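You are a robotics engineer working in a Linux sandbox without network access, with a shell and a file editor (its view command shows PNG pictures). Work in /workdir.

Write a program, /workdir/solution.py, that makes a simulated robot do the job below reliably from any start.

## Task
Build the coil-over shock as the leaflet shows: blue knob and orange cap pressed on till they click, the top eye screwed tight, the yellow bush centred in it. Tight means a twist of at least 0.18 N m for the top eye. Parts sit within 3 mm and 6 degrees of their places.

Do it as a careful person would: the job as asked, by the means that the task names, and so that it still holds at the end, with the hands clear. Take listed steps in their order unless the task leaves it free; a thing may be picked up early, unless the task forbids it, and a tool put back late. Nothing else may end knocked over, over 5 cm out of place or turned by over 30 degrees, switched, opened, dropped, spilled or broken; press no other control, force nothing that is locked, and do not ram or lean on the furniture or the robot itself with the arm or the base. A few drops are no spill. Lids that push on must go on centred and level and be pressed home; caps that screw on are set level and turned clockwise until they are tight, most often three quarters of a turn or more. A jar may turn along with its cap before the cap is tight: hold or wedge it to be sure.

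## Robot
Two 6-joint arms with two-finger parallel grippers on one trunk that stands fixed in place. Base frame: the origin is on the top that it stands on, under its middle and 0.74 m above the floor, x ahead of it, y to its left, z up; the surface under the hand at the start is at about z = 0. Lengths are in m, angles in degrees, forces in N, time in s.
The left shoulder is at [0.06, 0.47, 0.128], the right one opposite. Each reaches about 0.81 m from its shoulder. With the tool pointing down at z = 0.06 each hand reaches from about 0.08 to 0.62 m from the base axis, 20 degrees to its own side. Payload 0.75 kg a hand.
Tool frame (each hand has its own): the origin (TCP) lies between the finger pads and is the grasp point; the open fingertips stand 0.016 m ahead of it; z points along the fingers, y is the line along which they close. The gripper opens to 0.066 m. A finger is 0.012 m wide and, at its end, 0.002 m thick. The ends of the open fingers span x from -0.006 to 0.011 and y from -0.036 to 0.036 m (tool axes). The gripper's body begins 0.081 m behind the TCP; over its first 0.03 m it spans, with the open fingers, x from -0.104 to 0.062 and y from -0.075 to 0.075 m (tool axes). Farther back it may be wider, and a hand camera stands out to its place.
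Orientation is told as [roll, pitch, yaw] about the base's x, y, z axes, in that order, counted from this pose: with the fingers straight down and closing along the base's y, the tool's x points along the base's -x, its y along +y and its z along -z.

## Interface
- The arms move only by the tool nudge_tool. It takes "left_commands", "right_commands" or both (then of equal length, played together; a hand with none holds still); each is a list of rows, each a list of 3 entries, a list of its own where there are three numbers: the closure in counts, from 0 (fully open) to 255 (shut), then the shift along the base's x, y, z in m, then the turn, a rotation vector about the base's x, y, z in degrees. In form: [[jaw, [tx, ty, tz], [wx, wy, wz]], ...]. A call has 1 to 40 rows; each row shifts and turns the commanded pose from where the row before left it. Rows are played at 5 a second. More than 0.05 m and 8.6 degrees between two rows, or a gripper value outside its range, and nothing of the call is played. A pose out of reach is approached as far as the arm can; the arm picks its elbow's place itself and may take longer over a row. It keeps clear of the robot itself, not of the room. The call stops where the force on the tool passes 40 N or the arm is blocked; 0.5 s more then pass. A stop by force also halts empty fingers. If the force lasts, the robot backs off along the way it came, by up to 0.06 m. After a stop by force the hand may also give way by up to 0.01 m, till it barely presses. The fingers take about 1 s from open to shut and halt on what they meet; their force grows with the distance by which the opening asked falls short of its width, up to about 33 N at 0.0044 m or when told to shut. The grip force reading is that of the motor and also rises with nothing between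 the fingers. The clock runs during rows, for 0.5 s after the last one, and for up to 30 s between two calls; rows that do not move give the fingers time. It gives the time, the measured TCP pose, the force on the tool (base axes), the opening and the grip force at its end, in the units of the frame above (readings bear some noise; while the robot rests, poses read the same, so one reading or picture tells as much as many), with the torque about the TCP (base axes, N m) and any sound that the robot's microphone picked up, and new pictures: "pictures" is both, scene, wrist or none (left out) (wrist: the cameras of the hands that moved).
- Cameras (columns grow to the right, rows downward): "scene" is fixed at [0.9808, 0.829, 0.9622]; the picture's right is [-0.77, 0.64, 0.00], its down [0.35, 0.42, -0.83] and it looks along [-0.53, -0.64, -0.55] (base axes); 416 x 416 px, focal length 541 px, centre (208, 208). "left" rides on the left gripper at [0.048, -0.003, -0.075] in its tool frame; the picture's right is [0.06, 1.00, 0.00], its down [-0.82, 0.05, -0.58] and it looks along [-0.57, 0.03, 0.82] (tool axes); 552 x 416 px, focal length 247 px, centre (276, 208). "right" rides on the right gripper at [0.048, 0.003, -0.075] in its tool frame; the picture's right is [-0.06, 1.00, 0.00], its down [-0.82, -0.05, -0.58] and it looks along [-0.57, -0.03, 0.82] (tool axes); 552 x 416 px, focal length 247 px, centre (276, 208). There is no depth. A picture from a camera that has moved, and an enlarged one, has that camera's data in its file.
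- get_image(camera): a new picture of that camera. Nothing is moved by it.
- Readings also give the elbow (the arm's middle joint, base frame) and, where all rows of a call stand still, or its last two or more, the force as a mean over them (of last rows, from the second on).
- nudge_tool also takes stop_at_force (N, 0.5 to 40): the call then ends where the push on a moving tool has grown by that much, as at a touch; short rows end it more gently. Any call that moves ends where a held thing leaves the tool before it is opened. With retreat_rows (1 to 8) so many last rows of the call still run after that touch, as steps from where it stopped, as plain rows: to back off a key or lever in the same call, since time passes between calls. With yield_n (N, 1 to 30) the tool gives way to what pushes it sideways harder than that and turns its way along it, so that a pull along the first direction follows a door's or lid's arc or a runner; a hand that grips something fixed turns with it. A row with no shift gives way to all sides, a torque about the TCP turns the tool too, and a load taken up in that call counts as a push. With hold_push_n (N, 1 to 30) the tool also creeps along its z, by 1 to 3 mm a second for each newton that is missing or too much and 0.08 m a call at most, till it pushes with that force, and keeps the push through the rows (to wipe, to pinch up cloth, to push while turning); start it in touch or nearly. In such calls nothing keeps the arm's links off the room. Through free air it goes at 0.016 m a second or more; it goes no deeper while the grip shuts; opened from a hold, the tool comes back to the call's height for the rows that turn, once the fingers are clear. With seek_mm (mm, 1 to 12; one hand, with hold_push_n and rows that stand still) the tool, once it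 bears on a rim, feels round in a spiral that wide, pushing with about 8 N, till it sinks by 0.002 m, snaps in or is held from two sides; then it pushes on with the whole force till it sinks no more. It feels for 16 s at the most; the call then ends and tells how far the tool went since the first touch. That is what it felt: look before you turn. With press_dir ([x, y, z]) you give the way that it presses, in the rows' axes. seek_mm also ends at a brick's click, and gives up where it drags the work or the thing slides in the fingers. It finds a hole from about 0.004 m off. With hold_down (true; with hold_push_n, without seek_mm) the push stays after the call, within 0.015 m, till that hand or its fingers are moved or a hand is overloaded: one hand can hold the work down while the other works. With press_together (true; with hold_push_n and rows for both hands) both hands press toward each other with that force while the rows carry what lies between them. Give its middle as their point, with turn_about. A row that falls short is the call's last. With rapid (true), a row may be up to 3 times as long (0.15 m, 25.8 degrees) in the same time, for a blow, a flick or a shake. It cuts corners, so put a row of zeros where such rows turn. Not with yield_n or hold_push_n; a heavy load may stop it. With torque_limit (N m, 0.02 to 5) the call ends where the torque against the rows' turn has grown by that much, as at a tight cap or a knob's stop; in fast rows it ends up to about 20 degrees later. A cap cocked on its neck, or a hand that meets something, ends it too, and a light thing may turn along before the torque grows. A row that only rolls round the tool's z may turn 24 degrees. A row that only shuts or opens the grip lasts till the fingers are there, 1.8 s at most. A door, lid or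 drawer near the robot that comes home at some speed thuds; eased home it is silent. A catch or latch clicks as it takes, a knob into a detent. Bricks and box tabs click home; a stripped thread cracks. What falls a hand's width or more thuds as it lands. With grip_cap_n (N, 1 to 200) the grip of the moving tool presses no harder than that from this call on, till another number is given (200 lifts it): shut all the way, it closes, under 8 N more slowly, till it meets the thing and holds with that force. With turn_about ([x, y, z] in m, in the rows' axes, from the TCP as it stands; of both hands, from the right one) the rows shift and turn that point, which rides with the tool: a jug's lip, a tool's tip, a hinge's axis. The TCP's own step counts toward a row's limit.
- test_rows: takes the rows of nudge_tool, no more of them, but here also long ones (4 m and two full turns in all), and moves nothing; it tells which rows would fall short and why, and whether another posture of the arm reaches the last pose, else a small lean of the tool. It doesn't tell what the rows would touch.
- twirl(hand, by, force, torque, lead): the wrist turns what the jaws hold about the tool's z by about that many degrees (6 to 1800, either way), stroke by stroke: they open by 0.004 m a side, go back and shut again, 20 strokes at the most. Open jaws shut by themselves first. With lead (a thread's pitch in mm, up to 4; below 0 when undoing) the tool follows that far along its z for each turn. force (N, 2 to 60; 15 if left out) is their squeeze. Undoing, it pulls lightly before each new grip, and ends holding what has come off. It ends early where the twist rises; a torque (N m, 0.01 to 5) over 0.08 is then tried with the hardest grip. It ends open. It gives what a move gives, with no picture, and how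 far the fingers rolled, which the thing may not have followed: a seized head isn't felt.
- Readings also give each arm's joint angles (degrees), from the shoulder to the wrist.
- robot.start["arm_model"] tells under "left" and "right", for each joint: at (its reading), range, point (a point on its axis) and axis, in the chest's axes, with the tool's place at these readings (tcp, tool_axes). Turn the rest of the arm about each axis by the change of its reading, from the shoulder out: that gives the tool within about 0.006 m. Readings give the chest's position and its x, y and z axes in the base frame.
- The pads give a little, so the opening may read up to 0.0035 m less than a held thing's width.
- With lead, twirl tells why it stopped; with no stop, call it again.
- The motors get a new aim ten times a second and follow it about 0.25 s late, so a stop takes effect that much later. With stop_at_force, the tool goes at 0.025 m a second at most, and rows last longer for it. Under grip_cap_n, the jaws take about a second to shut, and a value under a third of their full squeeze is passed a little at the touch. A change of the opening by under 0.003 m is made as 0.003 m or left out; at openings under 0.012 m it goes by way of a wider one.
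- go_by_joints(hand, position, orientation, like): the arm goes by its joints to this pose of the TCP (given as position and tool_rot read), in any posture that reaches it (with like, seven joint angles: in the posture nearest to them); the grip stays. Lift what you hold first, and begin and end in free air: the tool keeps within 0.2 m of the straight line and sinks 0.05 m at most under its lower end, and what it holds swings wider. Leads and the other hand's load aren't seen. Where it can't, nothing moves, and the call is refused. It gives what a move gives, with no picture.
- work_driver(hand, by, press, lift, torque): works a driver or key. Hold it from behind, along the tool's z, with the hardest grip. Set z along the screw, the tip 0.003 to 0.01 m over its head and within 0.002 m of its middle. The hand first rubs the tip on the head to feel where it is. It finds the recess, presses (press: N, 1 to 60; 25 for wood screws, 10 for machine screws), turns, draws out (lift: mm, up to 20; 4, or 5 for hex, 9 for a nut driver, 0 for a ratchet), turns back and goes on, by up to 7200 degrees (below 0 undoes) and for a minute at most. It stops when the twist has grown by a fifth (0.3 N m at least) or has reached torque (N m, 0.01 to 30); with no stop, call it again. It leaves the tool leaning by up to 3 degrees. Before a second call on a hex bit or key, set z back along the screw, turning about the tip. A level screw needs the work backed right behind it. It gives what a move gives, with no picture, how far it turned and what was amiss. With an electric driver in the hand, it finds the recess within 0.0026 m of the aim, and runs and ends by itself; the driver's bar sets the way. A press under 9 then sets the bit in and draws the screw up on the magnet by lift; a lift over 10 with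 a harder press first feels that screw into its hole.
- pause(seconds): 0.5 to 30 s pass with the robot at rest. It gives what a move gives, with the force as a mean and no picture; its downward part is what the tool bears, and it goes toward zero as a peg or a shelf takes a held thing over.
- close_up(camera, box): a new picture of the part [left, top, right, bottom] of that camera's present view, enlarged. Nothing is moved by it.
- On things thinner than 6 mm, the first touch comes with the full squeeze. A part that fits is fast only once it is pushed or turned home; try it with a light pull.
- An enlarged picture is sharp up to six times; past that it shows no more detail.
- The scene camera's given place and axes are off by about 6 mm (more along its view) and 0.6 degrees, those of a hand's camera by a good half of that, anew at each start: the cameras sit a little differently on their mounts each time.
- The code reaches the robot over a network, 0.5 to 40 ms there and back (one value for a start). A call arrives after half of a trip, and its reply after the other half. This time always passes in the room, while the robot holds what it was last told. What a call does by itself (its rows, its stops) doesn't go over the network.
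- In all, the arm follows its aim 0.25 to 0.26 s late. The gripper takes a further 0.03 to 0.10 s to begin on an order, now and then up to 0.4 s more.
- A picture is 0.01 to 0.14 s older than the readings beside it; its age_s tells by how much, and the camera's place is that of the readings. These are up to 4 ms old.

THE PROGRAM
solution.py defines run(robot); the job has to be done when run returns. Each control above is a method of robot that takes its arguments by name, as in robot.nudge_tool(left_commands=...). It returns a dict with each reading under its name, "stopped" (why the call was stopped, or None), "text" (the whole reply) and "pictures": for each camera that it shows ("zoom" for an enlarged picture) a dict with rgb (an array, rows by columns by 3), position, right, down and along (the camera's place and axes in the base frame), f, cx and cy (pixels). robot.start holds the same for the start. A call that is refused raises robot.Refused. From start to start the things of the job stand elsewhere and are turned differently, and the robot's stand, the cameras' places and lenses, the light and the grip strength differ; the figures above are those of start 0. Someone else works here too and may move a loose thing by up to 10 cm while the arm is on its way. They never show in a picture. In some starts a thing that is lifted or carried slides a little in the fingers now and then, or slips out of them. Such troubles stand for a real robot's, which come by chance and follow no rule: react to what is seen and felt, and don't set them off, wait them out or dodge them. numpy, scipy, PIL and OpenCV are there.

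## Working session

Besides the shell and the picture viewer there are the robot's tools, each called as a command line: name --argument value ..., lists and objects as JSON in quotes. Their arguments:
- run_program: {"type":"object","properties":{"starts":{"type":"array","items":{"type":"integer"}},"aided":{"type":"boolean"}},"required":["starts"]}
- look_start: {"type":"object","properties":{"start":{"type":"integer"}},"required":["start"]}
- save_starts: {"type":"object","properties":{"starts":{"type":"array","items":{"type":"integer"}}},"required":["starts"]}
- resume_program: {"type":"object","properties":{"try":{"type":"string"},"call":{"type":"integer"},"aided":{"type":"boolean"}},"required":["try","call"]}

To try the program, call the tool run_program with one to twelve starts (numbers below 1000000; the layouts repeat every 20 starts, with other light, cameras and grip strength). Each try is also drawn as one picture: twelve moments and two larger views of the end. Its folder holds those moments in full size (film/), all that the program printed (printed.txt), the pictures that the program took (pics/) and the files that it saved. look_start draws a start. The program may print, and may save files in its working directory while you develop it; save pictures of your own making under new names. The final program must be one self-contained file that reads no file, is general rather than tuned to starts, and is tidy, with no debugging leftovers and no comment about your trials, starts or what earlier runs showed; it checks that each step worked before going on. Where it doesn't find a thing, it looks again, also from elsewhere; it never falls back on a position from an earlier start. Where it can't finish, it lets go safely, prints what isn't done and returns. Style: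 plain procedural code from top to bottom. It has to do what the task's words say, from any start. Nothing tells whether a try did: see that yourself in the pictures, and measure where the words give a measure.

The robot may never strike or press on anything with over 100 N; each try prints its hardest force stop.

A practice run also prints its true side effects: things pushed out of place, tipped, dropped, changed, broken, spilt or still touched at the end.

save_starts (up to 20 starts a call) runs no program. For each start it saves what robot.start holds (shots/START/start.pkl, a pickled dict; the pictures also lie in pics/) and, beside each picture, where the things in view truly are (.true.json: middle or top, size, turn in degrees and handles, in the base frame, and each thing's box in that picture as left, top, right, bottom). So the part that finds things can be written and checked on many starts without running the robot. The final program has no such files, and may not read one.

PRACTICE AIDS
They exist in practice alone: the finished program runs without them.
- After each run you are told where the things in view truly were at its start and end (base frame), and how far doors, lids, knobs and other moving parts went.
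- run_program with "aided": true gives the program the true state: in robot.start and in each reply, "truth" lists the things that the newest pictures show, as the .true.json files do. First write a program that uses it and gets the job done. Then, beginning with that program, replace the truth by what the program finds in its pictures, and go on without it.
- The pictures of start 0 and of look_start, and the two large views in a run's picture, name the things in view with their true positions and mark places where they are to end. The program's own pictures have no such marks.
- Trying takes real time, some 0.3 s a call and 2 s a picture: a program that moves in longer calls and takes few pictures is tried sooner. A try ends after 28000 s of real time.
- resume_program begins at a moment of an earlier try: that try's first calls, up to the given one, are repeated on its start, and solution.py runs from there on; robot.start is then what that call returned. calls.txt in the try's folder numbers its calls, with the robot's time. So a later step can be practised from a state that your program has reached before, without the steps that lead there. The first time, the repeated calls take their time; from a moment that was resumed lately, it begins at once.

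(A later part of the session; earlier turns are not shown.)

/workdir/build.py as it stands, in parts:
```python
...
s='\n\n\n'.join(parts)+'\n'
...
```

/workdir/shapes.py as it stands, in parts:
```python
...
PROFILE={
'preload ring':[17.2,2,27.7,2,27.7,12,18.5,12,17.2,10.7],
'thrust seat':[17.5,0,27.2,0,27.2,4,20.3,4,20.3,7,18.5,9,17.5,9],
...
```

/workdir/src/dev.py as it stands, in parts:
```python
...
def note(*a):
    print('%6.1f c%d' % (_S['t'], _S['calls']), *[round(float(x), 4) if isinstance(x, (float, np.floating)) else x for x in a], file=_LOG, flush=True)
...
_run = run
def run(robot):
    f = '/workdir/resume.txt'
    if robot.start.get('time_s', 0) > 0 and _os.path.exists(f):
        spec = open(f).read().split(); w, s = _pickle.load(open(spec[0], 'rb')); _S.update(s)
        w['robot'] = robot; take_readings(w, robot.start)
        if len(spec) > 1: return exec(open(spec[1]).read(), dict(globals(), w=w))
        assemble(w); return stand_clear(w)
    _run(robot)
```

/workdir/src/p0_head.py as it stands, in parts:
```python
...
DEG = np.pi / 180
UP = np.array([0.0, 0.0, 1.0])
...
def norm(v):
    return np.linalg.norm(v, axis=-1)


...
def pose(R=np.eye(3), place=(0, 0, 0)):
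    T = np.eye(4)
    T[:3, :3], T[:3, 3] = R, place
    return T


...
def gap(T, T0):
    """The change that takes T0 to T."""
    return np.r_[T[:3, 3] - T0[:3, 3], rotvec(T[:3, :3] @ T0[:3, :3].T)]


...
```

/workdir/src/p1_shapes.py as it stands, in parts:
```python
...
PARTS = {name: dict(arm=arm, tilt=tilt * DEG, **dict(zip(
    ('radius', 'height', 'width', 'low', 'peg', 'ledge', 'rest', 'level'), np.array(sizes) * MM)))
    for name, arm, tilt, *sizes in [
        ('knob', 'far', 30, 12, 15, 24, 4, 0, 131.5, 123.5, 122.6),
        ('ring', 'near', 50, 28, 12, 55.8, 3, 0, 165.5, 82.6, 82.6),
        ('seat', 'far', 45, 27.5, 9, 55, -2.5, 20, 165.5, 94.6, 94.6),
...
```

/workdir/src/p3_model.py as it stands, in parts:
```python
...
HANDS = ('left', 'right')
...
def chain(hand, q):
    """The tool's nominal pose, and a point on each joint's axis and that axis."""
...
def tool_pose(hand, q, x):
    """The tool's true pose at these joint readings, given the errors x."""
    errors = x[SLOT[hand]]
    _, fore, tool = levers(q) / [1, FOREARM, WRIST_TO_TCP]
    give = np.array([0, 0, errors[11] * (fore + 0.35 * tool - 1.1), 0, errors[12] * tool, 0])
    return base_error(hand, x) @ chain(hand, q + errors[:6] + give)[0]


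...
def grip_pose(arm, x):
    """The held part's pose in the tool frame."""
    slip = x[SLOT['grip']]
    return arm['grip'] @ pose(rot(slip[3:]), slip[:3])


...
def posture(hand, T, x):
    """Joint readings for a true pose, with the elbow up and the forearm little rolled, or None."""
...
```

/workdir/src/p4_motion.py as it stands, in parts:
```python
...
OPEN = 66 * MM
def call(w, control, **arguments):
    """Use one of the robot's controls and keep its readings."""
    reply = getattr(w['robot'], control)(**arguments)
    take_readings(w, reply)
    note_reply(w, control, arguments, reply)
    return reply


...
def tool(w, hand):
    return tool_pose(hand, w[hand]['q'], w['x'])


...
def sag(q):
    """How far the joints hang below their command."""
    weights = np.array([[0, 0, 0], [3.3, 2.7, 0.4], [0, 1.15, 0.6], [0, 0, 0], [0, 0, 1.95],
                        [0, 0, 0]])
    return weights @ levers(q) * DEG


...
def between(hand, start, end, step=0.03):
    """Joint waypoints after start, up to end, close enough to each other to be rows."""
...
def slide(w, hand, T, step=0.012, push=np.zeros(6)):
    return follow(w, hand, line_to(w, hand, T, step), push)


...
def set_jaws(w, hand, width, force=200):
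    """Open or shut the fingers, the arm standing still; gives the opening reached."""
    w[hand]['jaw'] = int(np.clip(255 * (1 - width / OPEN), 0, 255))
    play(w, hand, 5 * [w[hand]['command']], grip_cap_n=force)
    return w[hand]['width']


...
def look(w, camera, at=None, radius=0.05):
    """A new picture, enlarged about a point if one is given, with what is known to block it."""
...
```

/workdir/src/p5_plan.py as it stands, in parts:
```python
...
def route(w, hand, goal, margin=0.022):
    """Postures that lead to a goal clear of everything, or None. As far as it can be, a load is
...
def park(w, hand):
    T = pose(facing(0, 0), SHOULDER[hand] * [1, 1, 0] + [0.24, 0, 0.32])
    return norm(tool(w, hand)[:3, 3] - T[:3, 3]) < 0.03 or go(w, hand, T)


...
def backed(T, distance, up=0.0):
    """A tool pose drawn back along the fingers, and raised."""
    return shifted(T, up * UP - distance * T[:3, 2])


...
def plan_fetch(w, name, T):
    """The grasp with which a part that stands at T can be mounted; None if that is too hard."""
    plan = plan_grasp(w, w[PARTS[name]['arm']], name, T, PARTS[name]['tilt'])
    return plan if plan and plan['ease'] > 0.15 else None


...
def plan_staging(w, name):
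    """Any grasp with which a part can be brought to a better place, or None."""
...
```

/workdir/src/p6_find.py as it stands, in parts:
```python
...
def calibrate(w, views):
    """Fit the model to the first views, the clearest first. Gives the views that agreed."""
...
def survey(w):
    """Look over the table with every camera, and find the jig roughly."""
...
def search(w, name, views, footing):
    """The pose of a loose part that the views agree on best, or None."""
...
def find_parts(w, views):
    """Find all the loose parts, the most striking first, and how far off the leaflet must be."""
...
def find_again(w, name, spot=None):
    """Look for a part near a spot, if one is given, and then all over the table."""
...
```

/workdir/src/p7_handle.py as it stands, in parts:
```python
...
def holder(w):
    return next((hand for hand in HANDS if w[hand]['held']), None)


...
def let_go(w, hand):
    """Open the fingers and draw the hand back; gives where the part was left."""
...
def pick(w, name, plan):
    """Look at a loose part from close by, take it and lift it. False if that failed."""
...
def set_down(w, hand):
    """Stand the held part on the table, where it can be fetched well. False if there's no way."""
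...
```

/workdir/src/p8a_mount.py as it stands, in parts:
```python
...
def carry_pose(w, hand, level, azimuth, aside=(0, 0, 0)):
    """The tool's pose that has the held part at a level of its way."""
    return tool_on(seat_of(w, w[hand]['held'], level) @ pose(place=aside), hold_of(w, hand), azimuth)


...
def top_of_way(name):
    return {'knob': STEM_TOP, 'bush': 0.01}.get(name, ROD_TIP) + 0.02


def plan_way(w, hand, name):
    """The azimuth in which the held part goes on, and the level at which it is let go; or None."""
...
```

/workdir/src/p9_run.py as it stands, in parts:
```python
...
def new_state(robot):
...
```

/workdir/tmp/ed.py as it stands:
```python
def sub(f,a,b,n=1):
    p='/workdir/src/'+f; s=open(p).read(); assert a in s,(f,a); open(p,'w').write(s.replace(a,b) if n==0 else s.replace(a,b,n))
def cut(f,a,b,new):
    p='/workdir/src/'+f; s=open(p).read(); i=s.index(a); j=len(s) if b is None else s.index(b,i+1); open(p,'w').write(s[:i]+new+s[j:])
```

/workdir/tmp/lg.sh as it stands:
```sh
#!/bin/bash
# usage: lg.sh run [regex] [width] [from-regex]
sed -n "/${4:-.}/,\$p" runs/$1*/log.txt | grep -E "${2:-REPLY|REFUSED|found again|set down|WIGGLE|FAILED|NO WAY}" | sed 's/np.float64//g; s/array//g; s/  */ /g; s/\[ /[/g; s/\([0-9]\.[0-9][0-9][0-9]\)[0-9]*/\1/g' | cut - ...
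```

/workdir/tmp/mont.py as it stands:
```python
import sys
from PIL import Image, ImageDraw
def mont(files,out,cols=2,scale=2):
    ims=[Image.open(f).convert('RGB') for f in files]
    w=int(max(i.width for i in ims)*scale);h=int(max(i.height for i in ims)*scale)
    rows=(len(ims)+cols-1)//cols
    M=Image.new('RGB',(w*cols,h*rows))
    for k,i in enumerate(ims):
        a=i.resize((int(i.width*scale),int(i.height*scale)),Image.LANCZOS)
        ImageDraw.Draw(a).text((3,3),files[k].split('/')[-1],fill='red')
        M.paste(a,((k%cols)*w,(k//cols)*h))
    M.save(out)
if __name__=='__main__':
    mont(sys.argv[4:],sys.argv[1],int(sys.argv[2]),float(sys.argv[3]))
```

```bash
cd /workdir && tmp/lg.sh 035_start21 "REPLY|lowered|observed|measured|WIGG|STEP|gripped|descent|held|mounted|NO WAY|plan" 150 "STEP seat" | cut -d' ' -f3- | head -60; echo; tmp/lg.sh 035_start23 "REPLY|REFUSED|WIGG|found again|NO WAY|STEP" 150 | grep -B1 -vE "STEP" | grep -v "^--"
```

```text
c133 ======== STEP seat
c133 plan seat 2 {'hand': 'right', 'azimuth': (-0.986), 'tilt': 0.785, 'low': (-0.002), 'ease': (0.340)}
c149 gripped seat 0.053 [0.98 1.16 1.05 0.38 0.11 -0.26]
c151 see#85 right held seat OK sc0.73 rk1.19 su1.0 n272 [1.23 0.39 0.57 -0.54 -0.68 -0.01]
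c151 ======== STEP heldseat
c151 descent seat 0.096 [((1.432), (1.330), (0.128), 0)]
c156 REPLY go_by_joints heard: thud | stopped (right hand): the held thing left the tool; the commanded pose is now the measured one
c156 travel right [0.17 -0.01 0.3 ] NO WAY
c161 see#86 scene mounted seat OK sc0.48 rk0.73 su3.3 n258 [-0.69 0.61 -2.24 1.94 2.47 0. ]
c161 see#87 right mounted seat NO
c161 measured seat []
c163 see#88 scene mounted seat NO sc0.71 rk1.02 su41.6 n351 [1.48 0.12 4.26 -30.49 8.36 -0.05]
c163 see#89 right mounted seat NO sc0.17 rk0.41 su0.3 n53 [-0.34 0.35 2.64 0.19 1.33 0. ]
c163 measured seat []
c167 see#90 scene mounted seat NO sc0.76 rk1.09 su41.8 n354 [1. 0.57 -5.1 -30.6 8.4 -0.06]
c167 see#91 right mounted seat NO
c167 measured seat []

 21.2 c27 ======== STEP knob
 62.3 c36 travel right [0.3 -0.47 0.32] NO WAY
 93.4 c45 found again knob [21.31 130.37 0. ]
 164.7 c102 ======== STEP onknob
 179.4 c115 REPLY nudge_tool heard: snap | stopped in row 3 (right hand): the force on the tool passed its limit at 40 N (the readings are from after 
 249.7 c174 ======== STEP heldseat
 266.9 c189 WIGGLE
 445.0 c337 ======== STEP oncap
 459.1 c351 REPLY nudge_tool heard: snap
 477.6 c369 ======== STEP heldpacker
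 493.5 c386 WIGGLE
 500.0 c388 WIGGLE
 512.8 c395 ======== STEP cone
 525.2 c405 REPLY nudge_tool left hand out of reach, approached as far as the arm can: row 2 (row 2: the arm would meet the robot's body; short by 0.0
 535.1 c416 found again cone [192.22 419.08 0. ]
 683.7 c551 ======== STEP heldeye
 696.3 c564 WIGGLE
 706.8 c570 ======== STEP oneye
 888.0 c625 REPLY nudge_tool stopped in row 6 (left hand): the torque grew by the amount asked; the commanded pose is now the measured one
```

```bash
cd /workdir && python3 tmp/mont.py tmp/o.png 3 0.8 runs/035_start21/see/08[56]_* runs/035_start21/see/090_*; grep -E "^c15[2-6] " runs/035_start21/raw.txt | sed -E 's/left_position.*right_position/right_position/; s/right_ft_force.*right_width/right_width/; s/right_elbow.*//' | cut -c1-240; tmp/lg.sh 035_start23 "." 140 "STEP knob" | sed -n 2,14p;  tmp/lg.sh 035_start23 "pressed" 140 | head -8
```

```text
c152 go_by_joints time_s: 192.3 | right_position: [0.2871, -0.1785, 0.1211] | right_tool_rot: [-1.0, -35.9, -21.3] | right_width: 0.0535 | right_gripper_force: 32.3 | right_joint angles: [70.5, 6.1, 0.0, 111.1, -38.4, 70.3, 108.0] | 
c153 go_by_joints time_s: 193.4 | right_position: [0.2643, -0.1089, 0.2055] | right_tool_rot: [0.6, -41.3, 15.9] | right_width: 0.0535 | right_gripper_force: 32.7 | right_joint angles: [76.4, -3.4, 0.0, 107.9, -41.5, 59.2, 77.0] | 
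c154 go_by_joints time_s: 194.6 | right_position: [0.1603, -0.1043, 0.2547] | right_tool_rot: [1.6, -38.8, 46.1] | right_width: 0.0535 | right_gripper_force: 32.7 | right_joint angles: [86.3, -16.3, 0.0, 110.5, -27.3, 56.5, 48.8] | 
c155 go_by_joints time_s: 195.6 | right_position: [0.0581, -0.132, 0.3014] | right_tool_rot: [1.7, -43.3, 78.7] | right_width: 0.0535 | right_gripper_force: 32.6 | right_joint angles: [96.4, -29.3, 0.0, 113.9, -12.8, 53.8, 20.5] | 
c156 go_by_joints time_s: 197.3 | right_position: [0.1703, -0.0219, 0.3012] | right_tool_rot: [1.8, -43.7, 74.4] | right_width: 0.0134 | right_gripper_force: 0.0 | right_joint angles: [75.8, -6.8, 0.0, 94.4, 1.2, 48.7, 0.2] | 
 21.2 c27 plan knob 2 {'hand': 'right', 'azimuth': (1.934), 'tilt': 0.523, 'low': (0.004), 'ease': (0.720)}
 53.0 c28 route 0 [12, 20, 30] 3
 53.0 c28 travel right [0.08 0.17 0.06] (3, ([86.56, 45.17, 56.67, 11.98, 50.4 , -33.6 ]))
 57.6 c32 see#46 right knob OK sc0.87 rk1.61 su0.5 n107 [3.05 -1.62 -0.48 -0.1 0. -0.04]
 59.3 c33 settle 1 [0.42 -0.11 -0.55 -0.3 0.06 -0.17] [0.01 -0.1 0.17 0. -0.12 0. ]
 59.3 c34 see#47 right knob NO sc0.08 rk0.07 su11.0 n116 [-15.5 1.97 0.77 0.05 0.03 0.16]
 62.3 c36 travel right [0.3 -0.47 0.32] NO WAY
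 62.3 c36 route 300 [15, 30, 200] 3
 62.3 c36 travel right [0.3 -0.47 0.32] (3, ([1.93, -20.48, 93.31, -4.85, 105.99, -0.15]))
 88.6 c39 route 0 [12, 20, 30] 2
 88.6 c39 travel left [0.02 0.22 0.3 ] (2, ([-96.77, -9.29, 88.24, -4.83, 118.24, -1.61]))
 92.0 c42 route 0 [12, 20, 30] 2
 92.0 c42 travel left [0.13 0.22 0.2 ] (1, ([-72.48, -16.25, 112.91, -5. , 90.36, -1.51]))
 173.3 c110 pressed [0.4 0.37 -5. ] [172.02 9.39 156.39] [0.1 -1.1 1.5]
 174.5 c111 pressed [0.43 0. -10. ] [171.75 10.51 156.59] [0.5 4.6 5.4]
 175.6 c112 pressed [0.6 1.53 -15. ] [171.78 10.08 156.38] [-1.2 -0.2 7. ]
 176.8 c113 pressed [0.2 1.47 -20. ] [171.84 9.43 155.85] [1.2 -4.4 7.3]
 177.9 c114 pressed [0.6 -0. -25. ] [171.84 9.42 155.66] [0.1 2.8 12.7]
 455.7 c348 pressed [0.23 0.73 -5. ] [171.85 91.44 196.66] [0.8 2.9 4.1]
 456.8 c349 pressed [0.5 1.7 -10. ] [171.77 91.36 196.57] [0.9 7.2 9.5]
 458.0 c350 pressed [0.8 3.7 -15. ] [171.86 91.42 196.77] [0. 1.9 10.5]
```

View /workdir/tmp/o.png

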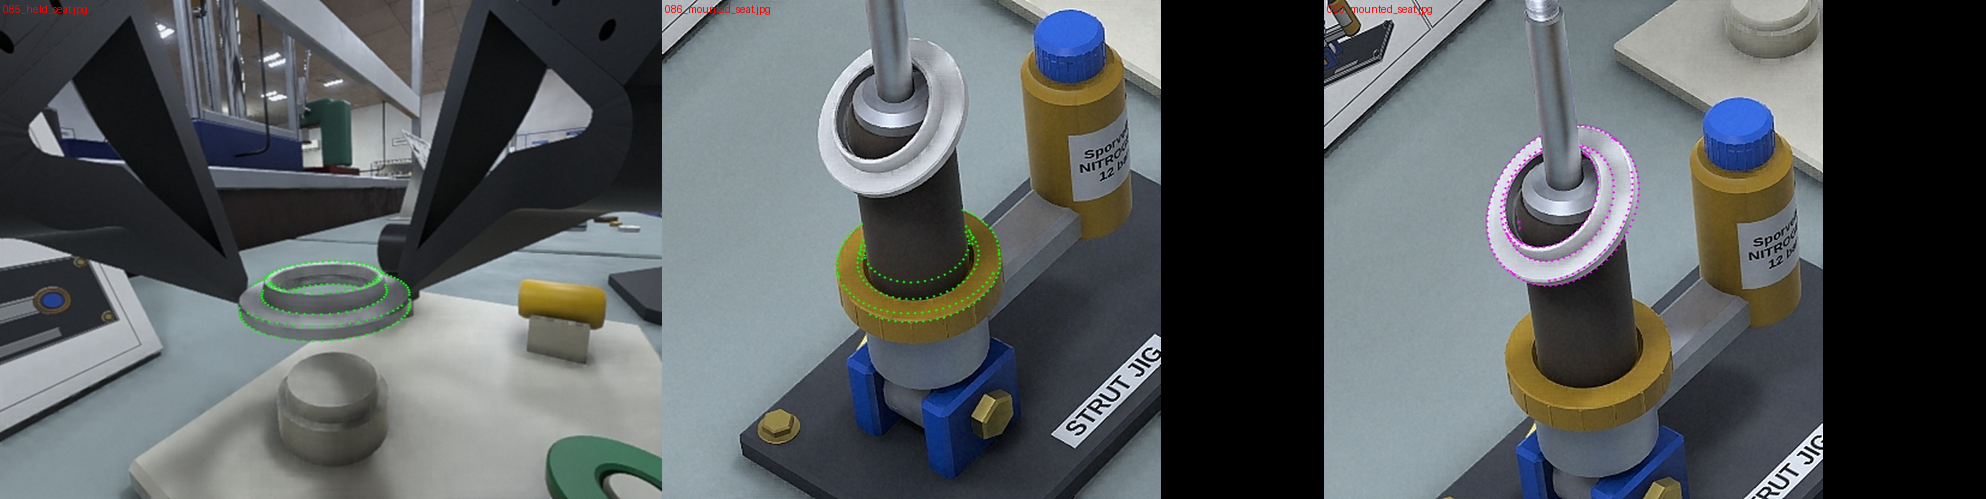

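```bash
cd /workdir && cat > tmp/slides.py <<'E'
import glob,re,sys,numpy as np
for r in sorted(glob.glob('/workdir/runs/%s_start*'%sys.argv[1])):
    try: L=open(r+'/log.txt').read().split('\n')
    except: continue
    out=[];t0=0
    for l in L:
        if ' gripped ' in l: t0=float(l.split()[0]); nm=l.split()[3]
        m=re.search(r'(left|right) held (\w+) (OK|NO) sc(\S+) rk\S+ su\S+ n\d+ \[(.*)\]',l)
        if m:
            v=np.array(m.group(5).split(),float)
            if np.linalg.norm(v[:3])>3.2 or np.linalg.norm(v[3:5])>5 or m.group(3)=='NO': out.append('%s@%.0fs%s%s'%(m.group(2),float(l.split()[0])-t0,'' if m.group(3)=='OK' else 'NO',v[:5].round().astype(int).tolist()))
        if 'left the tool' in l: out.append('LOST %s@%.0fs'%(nm,float(l.split()[0])-t0))
        if 'found again' in l and 'False' not in l: out.append('found '+l.split()[4])
    print(r.split('/')[-1],' '.join(out).replace(', ',','))
E
python3 tmp/slides.py '0[23]*' | awk 'NF>1' | cut -c1-330
```

```text
026_start10 found bush found bush found bush found bush found bush
028_start1 found knob knob@2s[-2,3,-1,1,0] found ring coupler@7s[2,0,-5,-5,-8]
028_start2 found ring found ring found ring found ring found ring
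030_start0 helper@11s[-1,2,-2,1,0] spring@2s[1,-3,-2,0,0] spring@8s[1,7,-17,5,-1]
030_start1 found knob found knob found knob found knob found knob
030_start2 knob@2s[-3,1,-2,0,1] cone@2s[3,-3,0,0,-1]
030_start4 found knob found seat cone@2s[3,-3,-1,1,-2] cone@31s[3,0,1,6,-3] found eye found eye found eye found eye found eye
030_start5 helper@10s[0,0,-4,0,0] found cone cone@2s[3,-2,0,-1,1]
030_start6 found coupler found eye
034_start27 found knob helper@10s[-1,1,-5,1,0] cone@2s[0,-4,-1,1,0] spring@2s[-2,2,-14,0,0] spring@10s[-5,13,0,7,3]
034_start28 knob@2s[0,3,-1,1,0] helper@11s[0,1,-6,1,0] cone@2s[3,2,-1,-1,1] LOST eye@43s
034_start31 cone@2s[3,2,-1,-1,1] LOST eye@41s
034_start35 ring@2s[0,0,-5,-1,1] LOST ring@6s
034_start36 found knob cone@2s[3,3,-2,0,1]
035_start21 ring@10s[1,1,-3,1,0] LOST seat@9s
035_start23 found knob helper@12s[-2,1,-5,1,0] found cone cone@2s[-4,-2,-2,1,-1]
035_start24 knob@2s[1,-2,-2,-1,-1] cone@2s[0,-4,-1,1,-1]
035_start47 cone@2s[2,-4,-2,2,1]
035_start49 cone@2s[-2,-3,-1,0,0]
035_start55 cone@2s[1,3,-1,-1,1]
```

```bash
cd /workdir && python3 - <<'E'
exec(open('tmp/ed.py').read())
sub('dev.py',"    _run(robot)","""    if _os.path.exists('/workdir/mode.txt'):
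        w = new_state(robot); find_parts(w, calibrate(w, survey(w)))
        return exec(open(open('/workdir/mode.txt').read().strip()).read(), dict(globals(), w=w))
    _run(robot)""")
E
cat > tmp/droplib.py <<'E'
import time as _t
R2=np.random.default_rng(int(_t.time()*1e3)%100000)
def carry_and_drop(w,hand,name,frac=None):
    arm=w[hand]; way=plan_way(w,hand,name)
    park(w,HANDS[hand=='left'])
    path=route(w,hand,posture(hand,carry_pose(w,hand,top_of_way(name),way[0]),w['x']))
    qs=[q for a,b in zip([arm['q']]+path,path) for q in between(hand,a,b,0.04)]
    qs+=[qs[-1]]*2
    k=int((R2.random() if frac is None else frac)*len(qs)); k=min(max(k,1),len(qs)-1); rows=[]
    jaw=int(255*(1-min(OPEN,arm['width']+0.012)/OPEN))
    for i,q in enumerate(qs[:k+3]):
        for c in between(hand,arm['command'],q-sag(q),0.048):
            step=gap(chain(hand,c)[0],chain(hand,arm['command'])[0]); arm['command']=c
            rows.append([255 if i<k else jaw,step[:3].tolist(),(step[3:]/DEG).tolist()])
    for f in range(0,len(rows),40): call(w,'nudge_tool',**{hand+'_commands':rows[f:f+40]})
    at=(tool_pose(hand,qs[k],w['x'])@grip_pose(arm,w['x']))[:3,3]
    set_jaws(w,hand,0)
    note('DROPPED',name,round(k/len(qs),2),(at*1e3).round(), 'from post',round(norm(at[:2]-w['x'][44:46])*1e3))
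    return at
def get(w,name):
    for _ in range(4):
        if name not in w['loose'] and not find_again(w,name): return None
        plan=plan_fetch(w,name,w['loose'][name])
        if plan:
            if pick(w,name,plan): return plan['hand']
        else:
            plan=plan_staging(w,name)
            if plan and pick(w,name,plan) and set_down(w,plan['hand']): continue
        if holder(w): return None
        find_again(w,name,w['loose'].pop(name)[:3,3])
E
cat > exp.py <<'E'
exec(open('/workdir/tmp/droplib.py').read())
for name in PARTS:
    hand=get(w,name)
    if not hand:
        if holder(w): let_go(w,holder(w))
        continue
    at=carry_and_drop(w,hand,name); w[hand]['held']=None; set_jaws(w,hand,OPEN); slide(w,hand,backed(tool(w,hand),0.03,0.02)); park(w,hand)
    v=look(w,'scene',at*[1,1,0]+0.04*UP,0.17); _os.makedirs('drop',exist_ok=True); cv2.imwrite('drop/%02d_%s.jpg'%(list(PARTS).index(name),name),v['rgb'][...,::-1])
    r=w['robot'].get_image(camera='scene')
    key={'spring':'main spring','eye':'top eye','ring':'preload ring'}.get(name,name)
    tr=[t for t in r.get('truth',[]) if key in t.get('name','')]
    note('TRUTH',name,tr)
    if tr:
        c=np.array(tr[0].get('centre',tr[0].get('middle',[0,0,0])))
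        if norm(c[:2]-w['x'][44:46])>0.02: w['loose'][name]=pose(place=c*[1,1,0])
E
echo /workdir/exp.py > mode.txt; python3 build.py; head -c 600 shots/0/pics/000_scene.true.json
```

```text
2124 lines; long: 
{"time_s": 0.0, "things": [{"name": "preload ring", "centre": [0.315, -0.33, 0.006], "size": [0.056, 0.056, 0.012], "yaw": 99.0, "tilt": 0, "foot_top_z": [0.0, 0.012], "box": [121, 223, 140, 237]}, {"name": "thrust seat", "centre": [0.014, 0.165, 0.027], "size": [0.055, 0.055, 0.009], "yaw": 87.0, "tilt": 0, "foot_top_z": [0.022, 0.031], "box": [314, 258, 335, 272]}, {"name": "helper spring", "centre": [0.149, -0.219, 0.014], "size": [0.052, 0.052, 0.028], "yaw": 95.0, "tilt": 0, "foot_top_z": [0.0, 0.028], "box": [188, 215, 205, 231]}, {"name": "spring coupler", "centre": [0.198, 0.22, 0.009]
```

run_program --starts '[1,6,3,17]' --aided true

```text
start 1: the program crashed; ended at 473 s after 340 calls; force stops 0; side effects: co helper on the floor; co coupler on the floor; co bump on the floor; co bush is still touched; co eye was dropped, not set down; co helper was dropped, not set down; picture: runs/036_start1/film.png
truly, at the start (base frame, m): preload ring middle [0.023, 0.236, 0.006], turned -74.0 degrees; thrust seat middle [0.288, -0.255, 0.027], turned -94.0 degrees; helper spring middle [0.103, 0.076, 0.014], turned -70.0 degrees; spring coupler middle [0.036, -0.335, 0.009], turned -103.0 degrees; travel packer middle [0.213, -0.249, 0.025], turned -94.0 degrees; bump cone middle [0.177, 0.298, 0.015], turned -101.0 degrees; main spring middle [0.278, 0.146, 0.051], turned -129.0 degrees; top perch middle [0.161, 0.201, 0.007], turned -119.0 degrees; eye bush middle [0.216, -0.349, 0.032], turned -94.0 degrees; body cap middle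 [0.131, -0.217, 0.006], turned -110.0 degrees; top eye middle [0.296, -0.356, 0.046], turned -94.0 degrees; adjuster knob middle [0.022, 0.154, 0.008], turned -61.0 degrees; spring board middle [0.255, -0.302, 0.014], turned -94.0 degrees; leaflet middle [0.484, -0.042, 0.133], turned -85.0 degrees
truly, at the end (base frame, m): preload ring middle [0.162, 0.143, 0.006], turned -130.0 degrees; thrust seat middle [0.027, -0.07, 0.005], turned 53.0 degrees; travel packer middle [0.212, -0.248, 0.025], turned -93.0 degrees; main spring middle [0.173, -0.01, 0.13], turned -89.0 degrees; top perch middle [0.16, 0.193, 0.01], turned -118.0 degrees; eye bush middle [0.215, -0.351, 0.066], turned -95.0 degrees; body cap middle [0.092, -0.211, 0.006], turned -147.0 degrees; top eye middle [0.381, -0.075, 0.024], turned 5.0 degrees; adjuster knob middle [0.107, 0.082, 0.008], turned 15.0 degrees; spring board middle [0.255, -0.302, 0.014], turned -94.0 degrees; leaflet middle [0.485, -0.041, 0.133], turned -85.0 degrees
[ WARN:0@168.450] global loadsave.cpp:1063 imwrite_ Unsupported depth image for selected encoder is fallbacked to CV_8U.
Traceback (most recent call last):
  File "solution.py", line 2122, in run
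    return exec(open(open('/workdir/mode.txt').read().strip()).read(), dict(globals(), w=w))
  File "<string>", line 7, in <module>
  File "<string>", line 4, in carry_and_drop
  File "solution.py", line 1644, in plan_way
    plan = plan_descent(dict(w, side=side), hand, name, hold, top_of_way(name), end,
  File "solution.py", line 1164, in plan_descent
    radial = heading(apply(inv(seat_of(w, name)), SHOULDER[hand])) + np.pi
                               ~~~~~~~^^^^^^^^^
  File "solution.py", line 1145, in seat_of
    start = pose(w['mounted']['eye'][:3, :3] @ rz(w['side']) @ SIDEWAYS,
                 ~~~~~~~~~~~~^^^^^^^
KeyError: 'eye'

start 6: the program crashed; ended at 409 s after 285 calls; force stops 0; side effects: co packer on the floor; co bush is still touched; co perch was dropped, not set down; co eye was dropped, not set down; co main was dropped, not set down; picture: runs/036_start6/film.png
truly, at the start (base frame, m): preload ring middle [0.288, -0.312, 0.006], turned 60.0 degrees; thrust seat middle [0.049, 0.158, 0.027], turned 114.0 degrees; helper spring middle [0.056, -0.193, 0.014], turned 50.0 degrees; spring coupler middle [0.276, 0.256, 0.009], turned 67.0 degrees; travel packer middle [0.119, 0.188, 0.025], turned 114.0 degrees; bump cone middle [0.22, -0.41, 0.015], turned 60.0 degrees; main spring middle [0.027, -0.287, 0.051], turned 79.0 degrees; top perch middle [0.142, -0.223, 0.007], turned 104.0 degrees; eye bush middle [0.068, 0.275, 0.032], turned 114.0 degrees; body cap middle [0.25, 0.173, 0.006], turned 96.0 degrees; top eye middle [-0.005, 0.243, 0.046], turned 114.0 degrees; adjuster knob middle [0.262, -0.186, 0.008], turned 123.0 degrees
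truly, at the end (base frame, m): preload ring middle [0.214, -0.214, 0.006], turned -142.0 degrees; thrust seat middle [0.072, 0.081, 0.005], turned -3.0 degrees; helper spring middle [0.035, -0.202, 0.014], turned 54.0 degrees; spring coupler middle [0.079, -0.237, 0.009], turned 148.0 degrees; bump cone middle [0.222, -0.421, 0.015], turned 52.0 degrees; main spring middle [-0.033, -0.15, 0.027], turned 31.0 degrees; top perch middle [0.243, -0.387, 0.01], turned 164.0 degrees; eye bush middle [0.068, 0.277, 0.066], turned 115.0 degrees; body cap middle [0.255, 0.184, 0.006], turned 97.0 degrees; top eye middle [0.22, 0.079, 0.011], turned 66.0 degrees; adjuster knob middle [0.258, -0.102, 0.012], turned 128.0 degrees; spring board middle [0.058, 0.216, 0.014], turned 114.0 degrees
[ WARN:0@130.727] global loadsave.cpp:1063 imwrite_ Unsupported depth image for selected encoder is fallbacked to CV_8U.
Traceback (most recent call last):
  File "solution.py", line 2122, in run
    return exec(open(open('/workdir/mode.txt').read().strip()).read(), dict(globals(), w=w))
  File "<string>", line 7, in <module>
  File "<string>", line 4, in carry_and_drop
  File "solution.py", line 1644, in plan_way
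    plan = plan_descent(dict(w, side=side), hand, name, hold, top_of_way(name), end,
  File "solution.py", line 1164, in plan_descent
    radial = heading(apply(inv(seat_of(w, name)), SHOULDER[hand])) + np.pi
                               ~~~~~~~^^^^^^^^^
  File "solution.py", line 1145, in seat_of
    start = pose(w['mounted']['eye'][:3, :3] @ rz(w['side']) @ SIDEWAYS,
                 ~~~~~~~~~~~~^^^^^^^
KeyError: 'eye'

start 3: the program crashed; ended at 421 s after 307 calls; force stops 0; side effects: co knob on the floor; co bush is still touched; picture: runs/036_start3/film.png
truly, at the start (base frame, m): preload ring middle [0.166, 0.216, 0.006], turned -54.0 degrees; thrust seat middle [0.25, -0.12, 0.027], turned -81.0 degrees; helper spring middle [0.275, 0.116, 0.014], turned -81.0 degrees; spring coupler middle [0.003, -0.236, 0.009], turned -123.0 degrees; travel packer middle [0.175, -0.132, 0.025], turned -81.0 degrees; bump cone middle [0.19, 0.418, 0.015], turned -126.0 degrees; main spring middle [0.303, 0.266, 0.051], turned -96.0 degrees; top perch middle [0.164, 0.316, 0.007], turned -104.0 degrees; eye bush middle [0.202, -0.229, 0.032], turned -81.0 degrees; body cap middle [0.028, -0.133, 0.006], turned -94.0 degrees; top eye middle [0.281, -0.216, 0.046], turned -81.0 degrees; adjuster knob middle [0.071, 0.182, 0.008], turned -115.0 degrees; leaflet middle [0.48, 0.054, 0.133], turned -95.0 degrees; spring board middle [0.228, -0.174, 0.014], turned -81.0 degrees
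truly, at the end (base frame, m): preload ring middle [0.171, 0.092, 0.163], turned 175.0 degrees; thrust seat middle [0.269, -0.016, 0.005], turned -142.0 degrees; helper spring middle [0.278, 0.124, 0.014], turned 53.0 degrees; spring coupler middle [0.09, -0.05, 0.012], turned 116.0 degrees; travel packer middle [0.187, -0.043, 0.028], turned -141.0 degrees; bump cone middle [0.548, 0.564, 0.015], turned -96.0 degrees; main spring middle [0.141, 0.171, 0.027], turned 106.0 degrees; top perch middle [0.126, 0.249, 0.007], turned -105.0 degrees; eye bush middle [0.201, -0.229, 0.063], turned -81.0 degrees; body cap middle [0.038, -0.121, 0.006], turned -96.0 degrees; top eye middle [0.285, -0.187, 0.025], turned -95.0 degrees; spring board middle [0.228, -0.174, 0.014], turned -81.0 degrees; leaflet middle [0.48, 0.054, 0.133], turned -95.0 degrees
[ WARN:0@135.680] global loadsave.cpp:1063 imwrite_ Unsupported depth image for selected encoder is fallbacked to CV_8U.
Traceback (most recent call last):
  File "solution.py", line 2122, in run
    return exec(open(open('/workdir/mode.txt').read().strip()).read(), dict(globals(), w=w))
  File "<string>", line 7, in <module>
  File "<string>", line 4, in carry_and_drop
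  File "solution.py", line 1644, in plan_way
    plan = plan_descent(dict(w, side=side), hand, name, hold, top_of_way(name), end,
  File "solution.py", line 1164, in plan_descent
    radial = heading(apply(inv(seat_of(w, name)), SHOULDER[hand])) + np.pi
                               ~~~~~~~^^^^^^^^^
  File "solution.py", line 1145, in seat_of
    start = pose(w['mounted']['eye'][:3, :3] @ rz(w['side']) @ SIDEWAYS,
                 ~~~~~~~~~~~~^^^^^^^
KeyError: 'eye'

start 17: the program crashed; ended at 502 s after 382 calls; force stops 0; side effects: co main on the floor; co bush is still touched; picture: runs/036_start17/film.png
truly, at the start (base frame, m): preload ring middle [0.295, -0.327, 0.006], turned 116.0 degrees; thrust seat middle [0.006, 0.163, 0.027], turned 91.0 degrees; helper spring middle [0.184, -0.213, 0.014], turned 99.0 degrees; spring coupler middle [0.233, 0.247, 0.009], turned 97.0 degrees; travel packer middle [0.082, 0.165, 0.025], turned 91.0 degrees; bump cone middle [0.24, -0.403, 0.015], turned 105.0 degrees; main spring middle [0.017, -0.327, 0.051], turned 65.0 degrees; top perch middle [0.136, -0.329, 0.007], turned 72.0 degrees; eye bush middle [0.069, 0.264, 0.032], turned 91.0 degrees; body cap middle [0.331, 0.056, 0.006], turned 97.0 degrees; top eye middle [-0.011, 0.263, 0.046], turned 91.0 degrees; adjuster knob middle [0.222, -0.117, 0.008], turned 105.0 degrees
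truly, at the end (base frame, m): preload ring middle [0.285, -0.31, 0.006], turned 121.0 degrees; thrust seat middle [0.025, -0.154, 0.005], turned 16.0 degrees; helper spring middle [0.209, -0.184, 0.026], turned 61.0 degrees; spring coupler middle [0.137, 0.137, 0.011], turned -47.0 degrees; travel packer middle [0.1, 0.128, 0.017], turned 51.0 degrees; bump cone middle [0.082, -0.291, 0.015], turned 4.0 degrees; main spring middle [1.213, -0.492, -0.712], turned -107.0 degrees; top perch middle [0.15, -0.2, 0.007], turned -5.0 degrees; eye bush middle [0.07, 0.264, 0.064], turned 91.0 degrees; body cap middle [0.338, 0.181, 0.006], turned 28.0 degrees; top eye middle [0.02, 0.245, 0.021], turned -2.0 degrees; adjuster knob middle [0.226, -0.019, 0.008], turned 102.0 degrees; spring board middle [0.035, 0.214, 0.014], turned 91.0 degrees; leaflet middle [-0.169, -0.083, 0.133], turned 90.0 degrees
[ WARN:0@147.813] global loadsave.cpp:1063 imwrite_ Unsupported depth image for selected encoder is fallbacked to CV_8U.
Traceback (most recent call last):
  File "solution.py", line 2122, in run
    return exec(open(open('/workdir/mode.txt').read().strip()).read(), dict(globals(), w=w))
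  File "<string>", line 7, in <module>
  File "<string>", line 4, in carry_and_drop
  File "solution.py", line 1644, in plan_way
    plan = plan_descent(dict(w, side=side), hand, name, hold, top_of_way(name), end,
  File "solution.py", line 1164, in plan_descent
    radial = heading(apply(inv(seat_of(w, name)), SHOULDER[hand])) + np.pi
                               ~~~~~~~^^^^^^^^^
  File "solution.py", line 1145, in seat_of
    start = pose(w['mounted']['eye'][:3, :3] @ rz(w['side']) @ SIDEWAYS,
                 ~~~~~~~~~~~~^^^^^^^
KeyError: 'eye'
```

```bash
cd /workdir && rm -f mode.txt; python3 - <<'E'
import glob,re,ast
rows=[]
for r in sorted(glob.glob('runs/036_*')):
    d=None
    for l in open(r+'/log.txt'):
        m=re.search(r'DROPPED (\w+) (\S+) \[(.*)\] from post (\d+)',l)
        if m: d=(m.group(1),m.group(2),[int(float(x)) for x in m.group(3).split()],int(m.group(4)))
        m=re.search(r'TRUTH (\w+) (.*)',l)
        if m:
            t=ast.literal_eval(m.group(2)); rows.append((d[2][2],d[0],d[3],'unseen' if not t else 'tilt%d z%d moved%d'%(t[0]['tilt'],t[0]['centre'][2]*1e3,((t[0]['centre'][0]*1e3-d[2][0])**2+(t[0]['centre'][1]*1e3-d[2][1])**2)**.5),r[-2:]))
for r in sorted(rows): print('h%d %s post%d %s (%s)'%r)
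E
```

```text
h42 helper post117 tilt0 z14 moved29 (t6)
h43 cone post317 tilt0 z15 moved15 (t6)
h68 ring post264 tilt0 z6 moved2 (17)
h94 perch post193 tilt10 z10 moved12 (t1)
h95 cap post278 tilt0 z6 moved26 (t6)
h111 seat post109 tilt0 z5 moved36 (t3)
h115 cap post214 tilt0 z6 moved41 (t3)
h116 knob post157 tilt90 z12 moved48 (t6)
h117 helper post142 tilt0 z14 moved33 (t3)
h125 packer post235 tilt162 z17 moved13 (17)
h125 perch post156 tilt0 z7 moved34 (t3)
h129 eye post240 tilt92 z21 moved116 (17)
h138 helper post105 tilt90 z26 moved18 (17)
h142 knob post109 tilt0 z8 moved19 (17)
h183 cap post131 tilt0 z6 moved91 (t1)
h190 cone post220 tilt0 z15 moved411 (t3)
h195 spring post117 tilt90 z27 moved58 (t6)
h202 knob post74 tilt90 z-728 moved650 (t3)
h225 ring post95 tilt0 z6 moved60 (t6)
h232 packer post213 tilt0 z25 moved29 (t1)
h233 eye post177 tilt81 z25 moved147 (t3)
h251 knob post98 tilt0 z8 moved40 (t1)
h263 perch post138 tilt0 z7 moved36 (17)
h268 packer post102 tilt90 z28 moved34 (t3)
h271 cap post215 tilt0 z6 moved155 (17)
h278 spring post0 tilt3 z130 moved1 (t1)
h279 cone post0 tilt0 z15 moved205 (17)
h279 cone post114 tilt90 z-724 moved1108 (t1)
h279 coupler post0 tilt0 z9 moved157 (t6)
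h279 eye post34 tilt49 z24 moved189 (t1)
h279 helper post0 unseen (t1)
h279 ring post0 tilt17 z163 moved2 (t3)
h280 coupler post1 tilt6 z11 moved228 (17)
h280 packer post30 tilt0 z-737 moved2414 (t6)
h280 seat post73 unseen (t1)
h283 coupler post39 tilt0 z-731 moved1184 (t1)
h286 seat post58 tilt0 z5 moved153 (17)
h287 seat post70 tilt0 z5 moved110 (t6)
h294 ring post48 tilt165 z13 moved119 (t1)
h295 perch post39 tilt12 z10 moved283 (t6)
h302 spring post175 tilt90 z-712 moved983 (17)
h307 spring post222 tilt90 z27 moved192 (t3)
h330 eye post254 tilt92 z11 moved135 (t6)
h332 coupler post81 tilt9 z12 moved83 (t3)
```

```bash
cd /workdir; ls; wc -l src/*.py; ls runs | tail -5; nproc
```

```text
__pycache__
build.py
core.py
dv.py
exp.py
kin.py
old
pics
runs
shapes.py
shots
solution.py
src
start0
tmp
vis.py
   45 src/dev.py
  100 src/p0_head.py
  131 src/p1_shapes.py
  292 src/p2_vision.py
  143 src/p3_model.py
  199 src/p4_motion.py
  300 src/p5_plan.py
  243 src/p6_find.py
  140 src/p7_handle.py
  284 src/p8a_mount.py
  118 src/p8b_eye.py
  106 src/p9_run.py
 2101 total
035_start55
036_start1
036_start17
036_start3
036_start6
2
```

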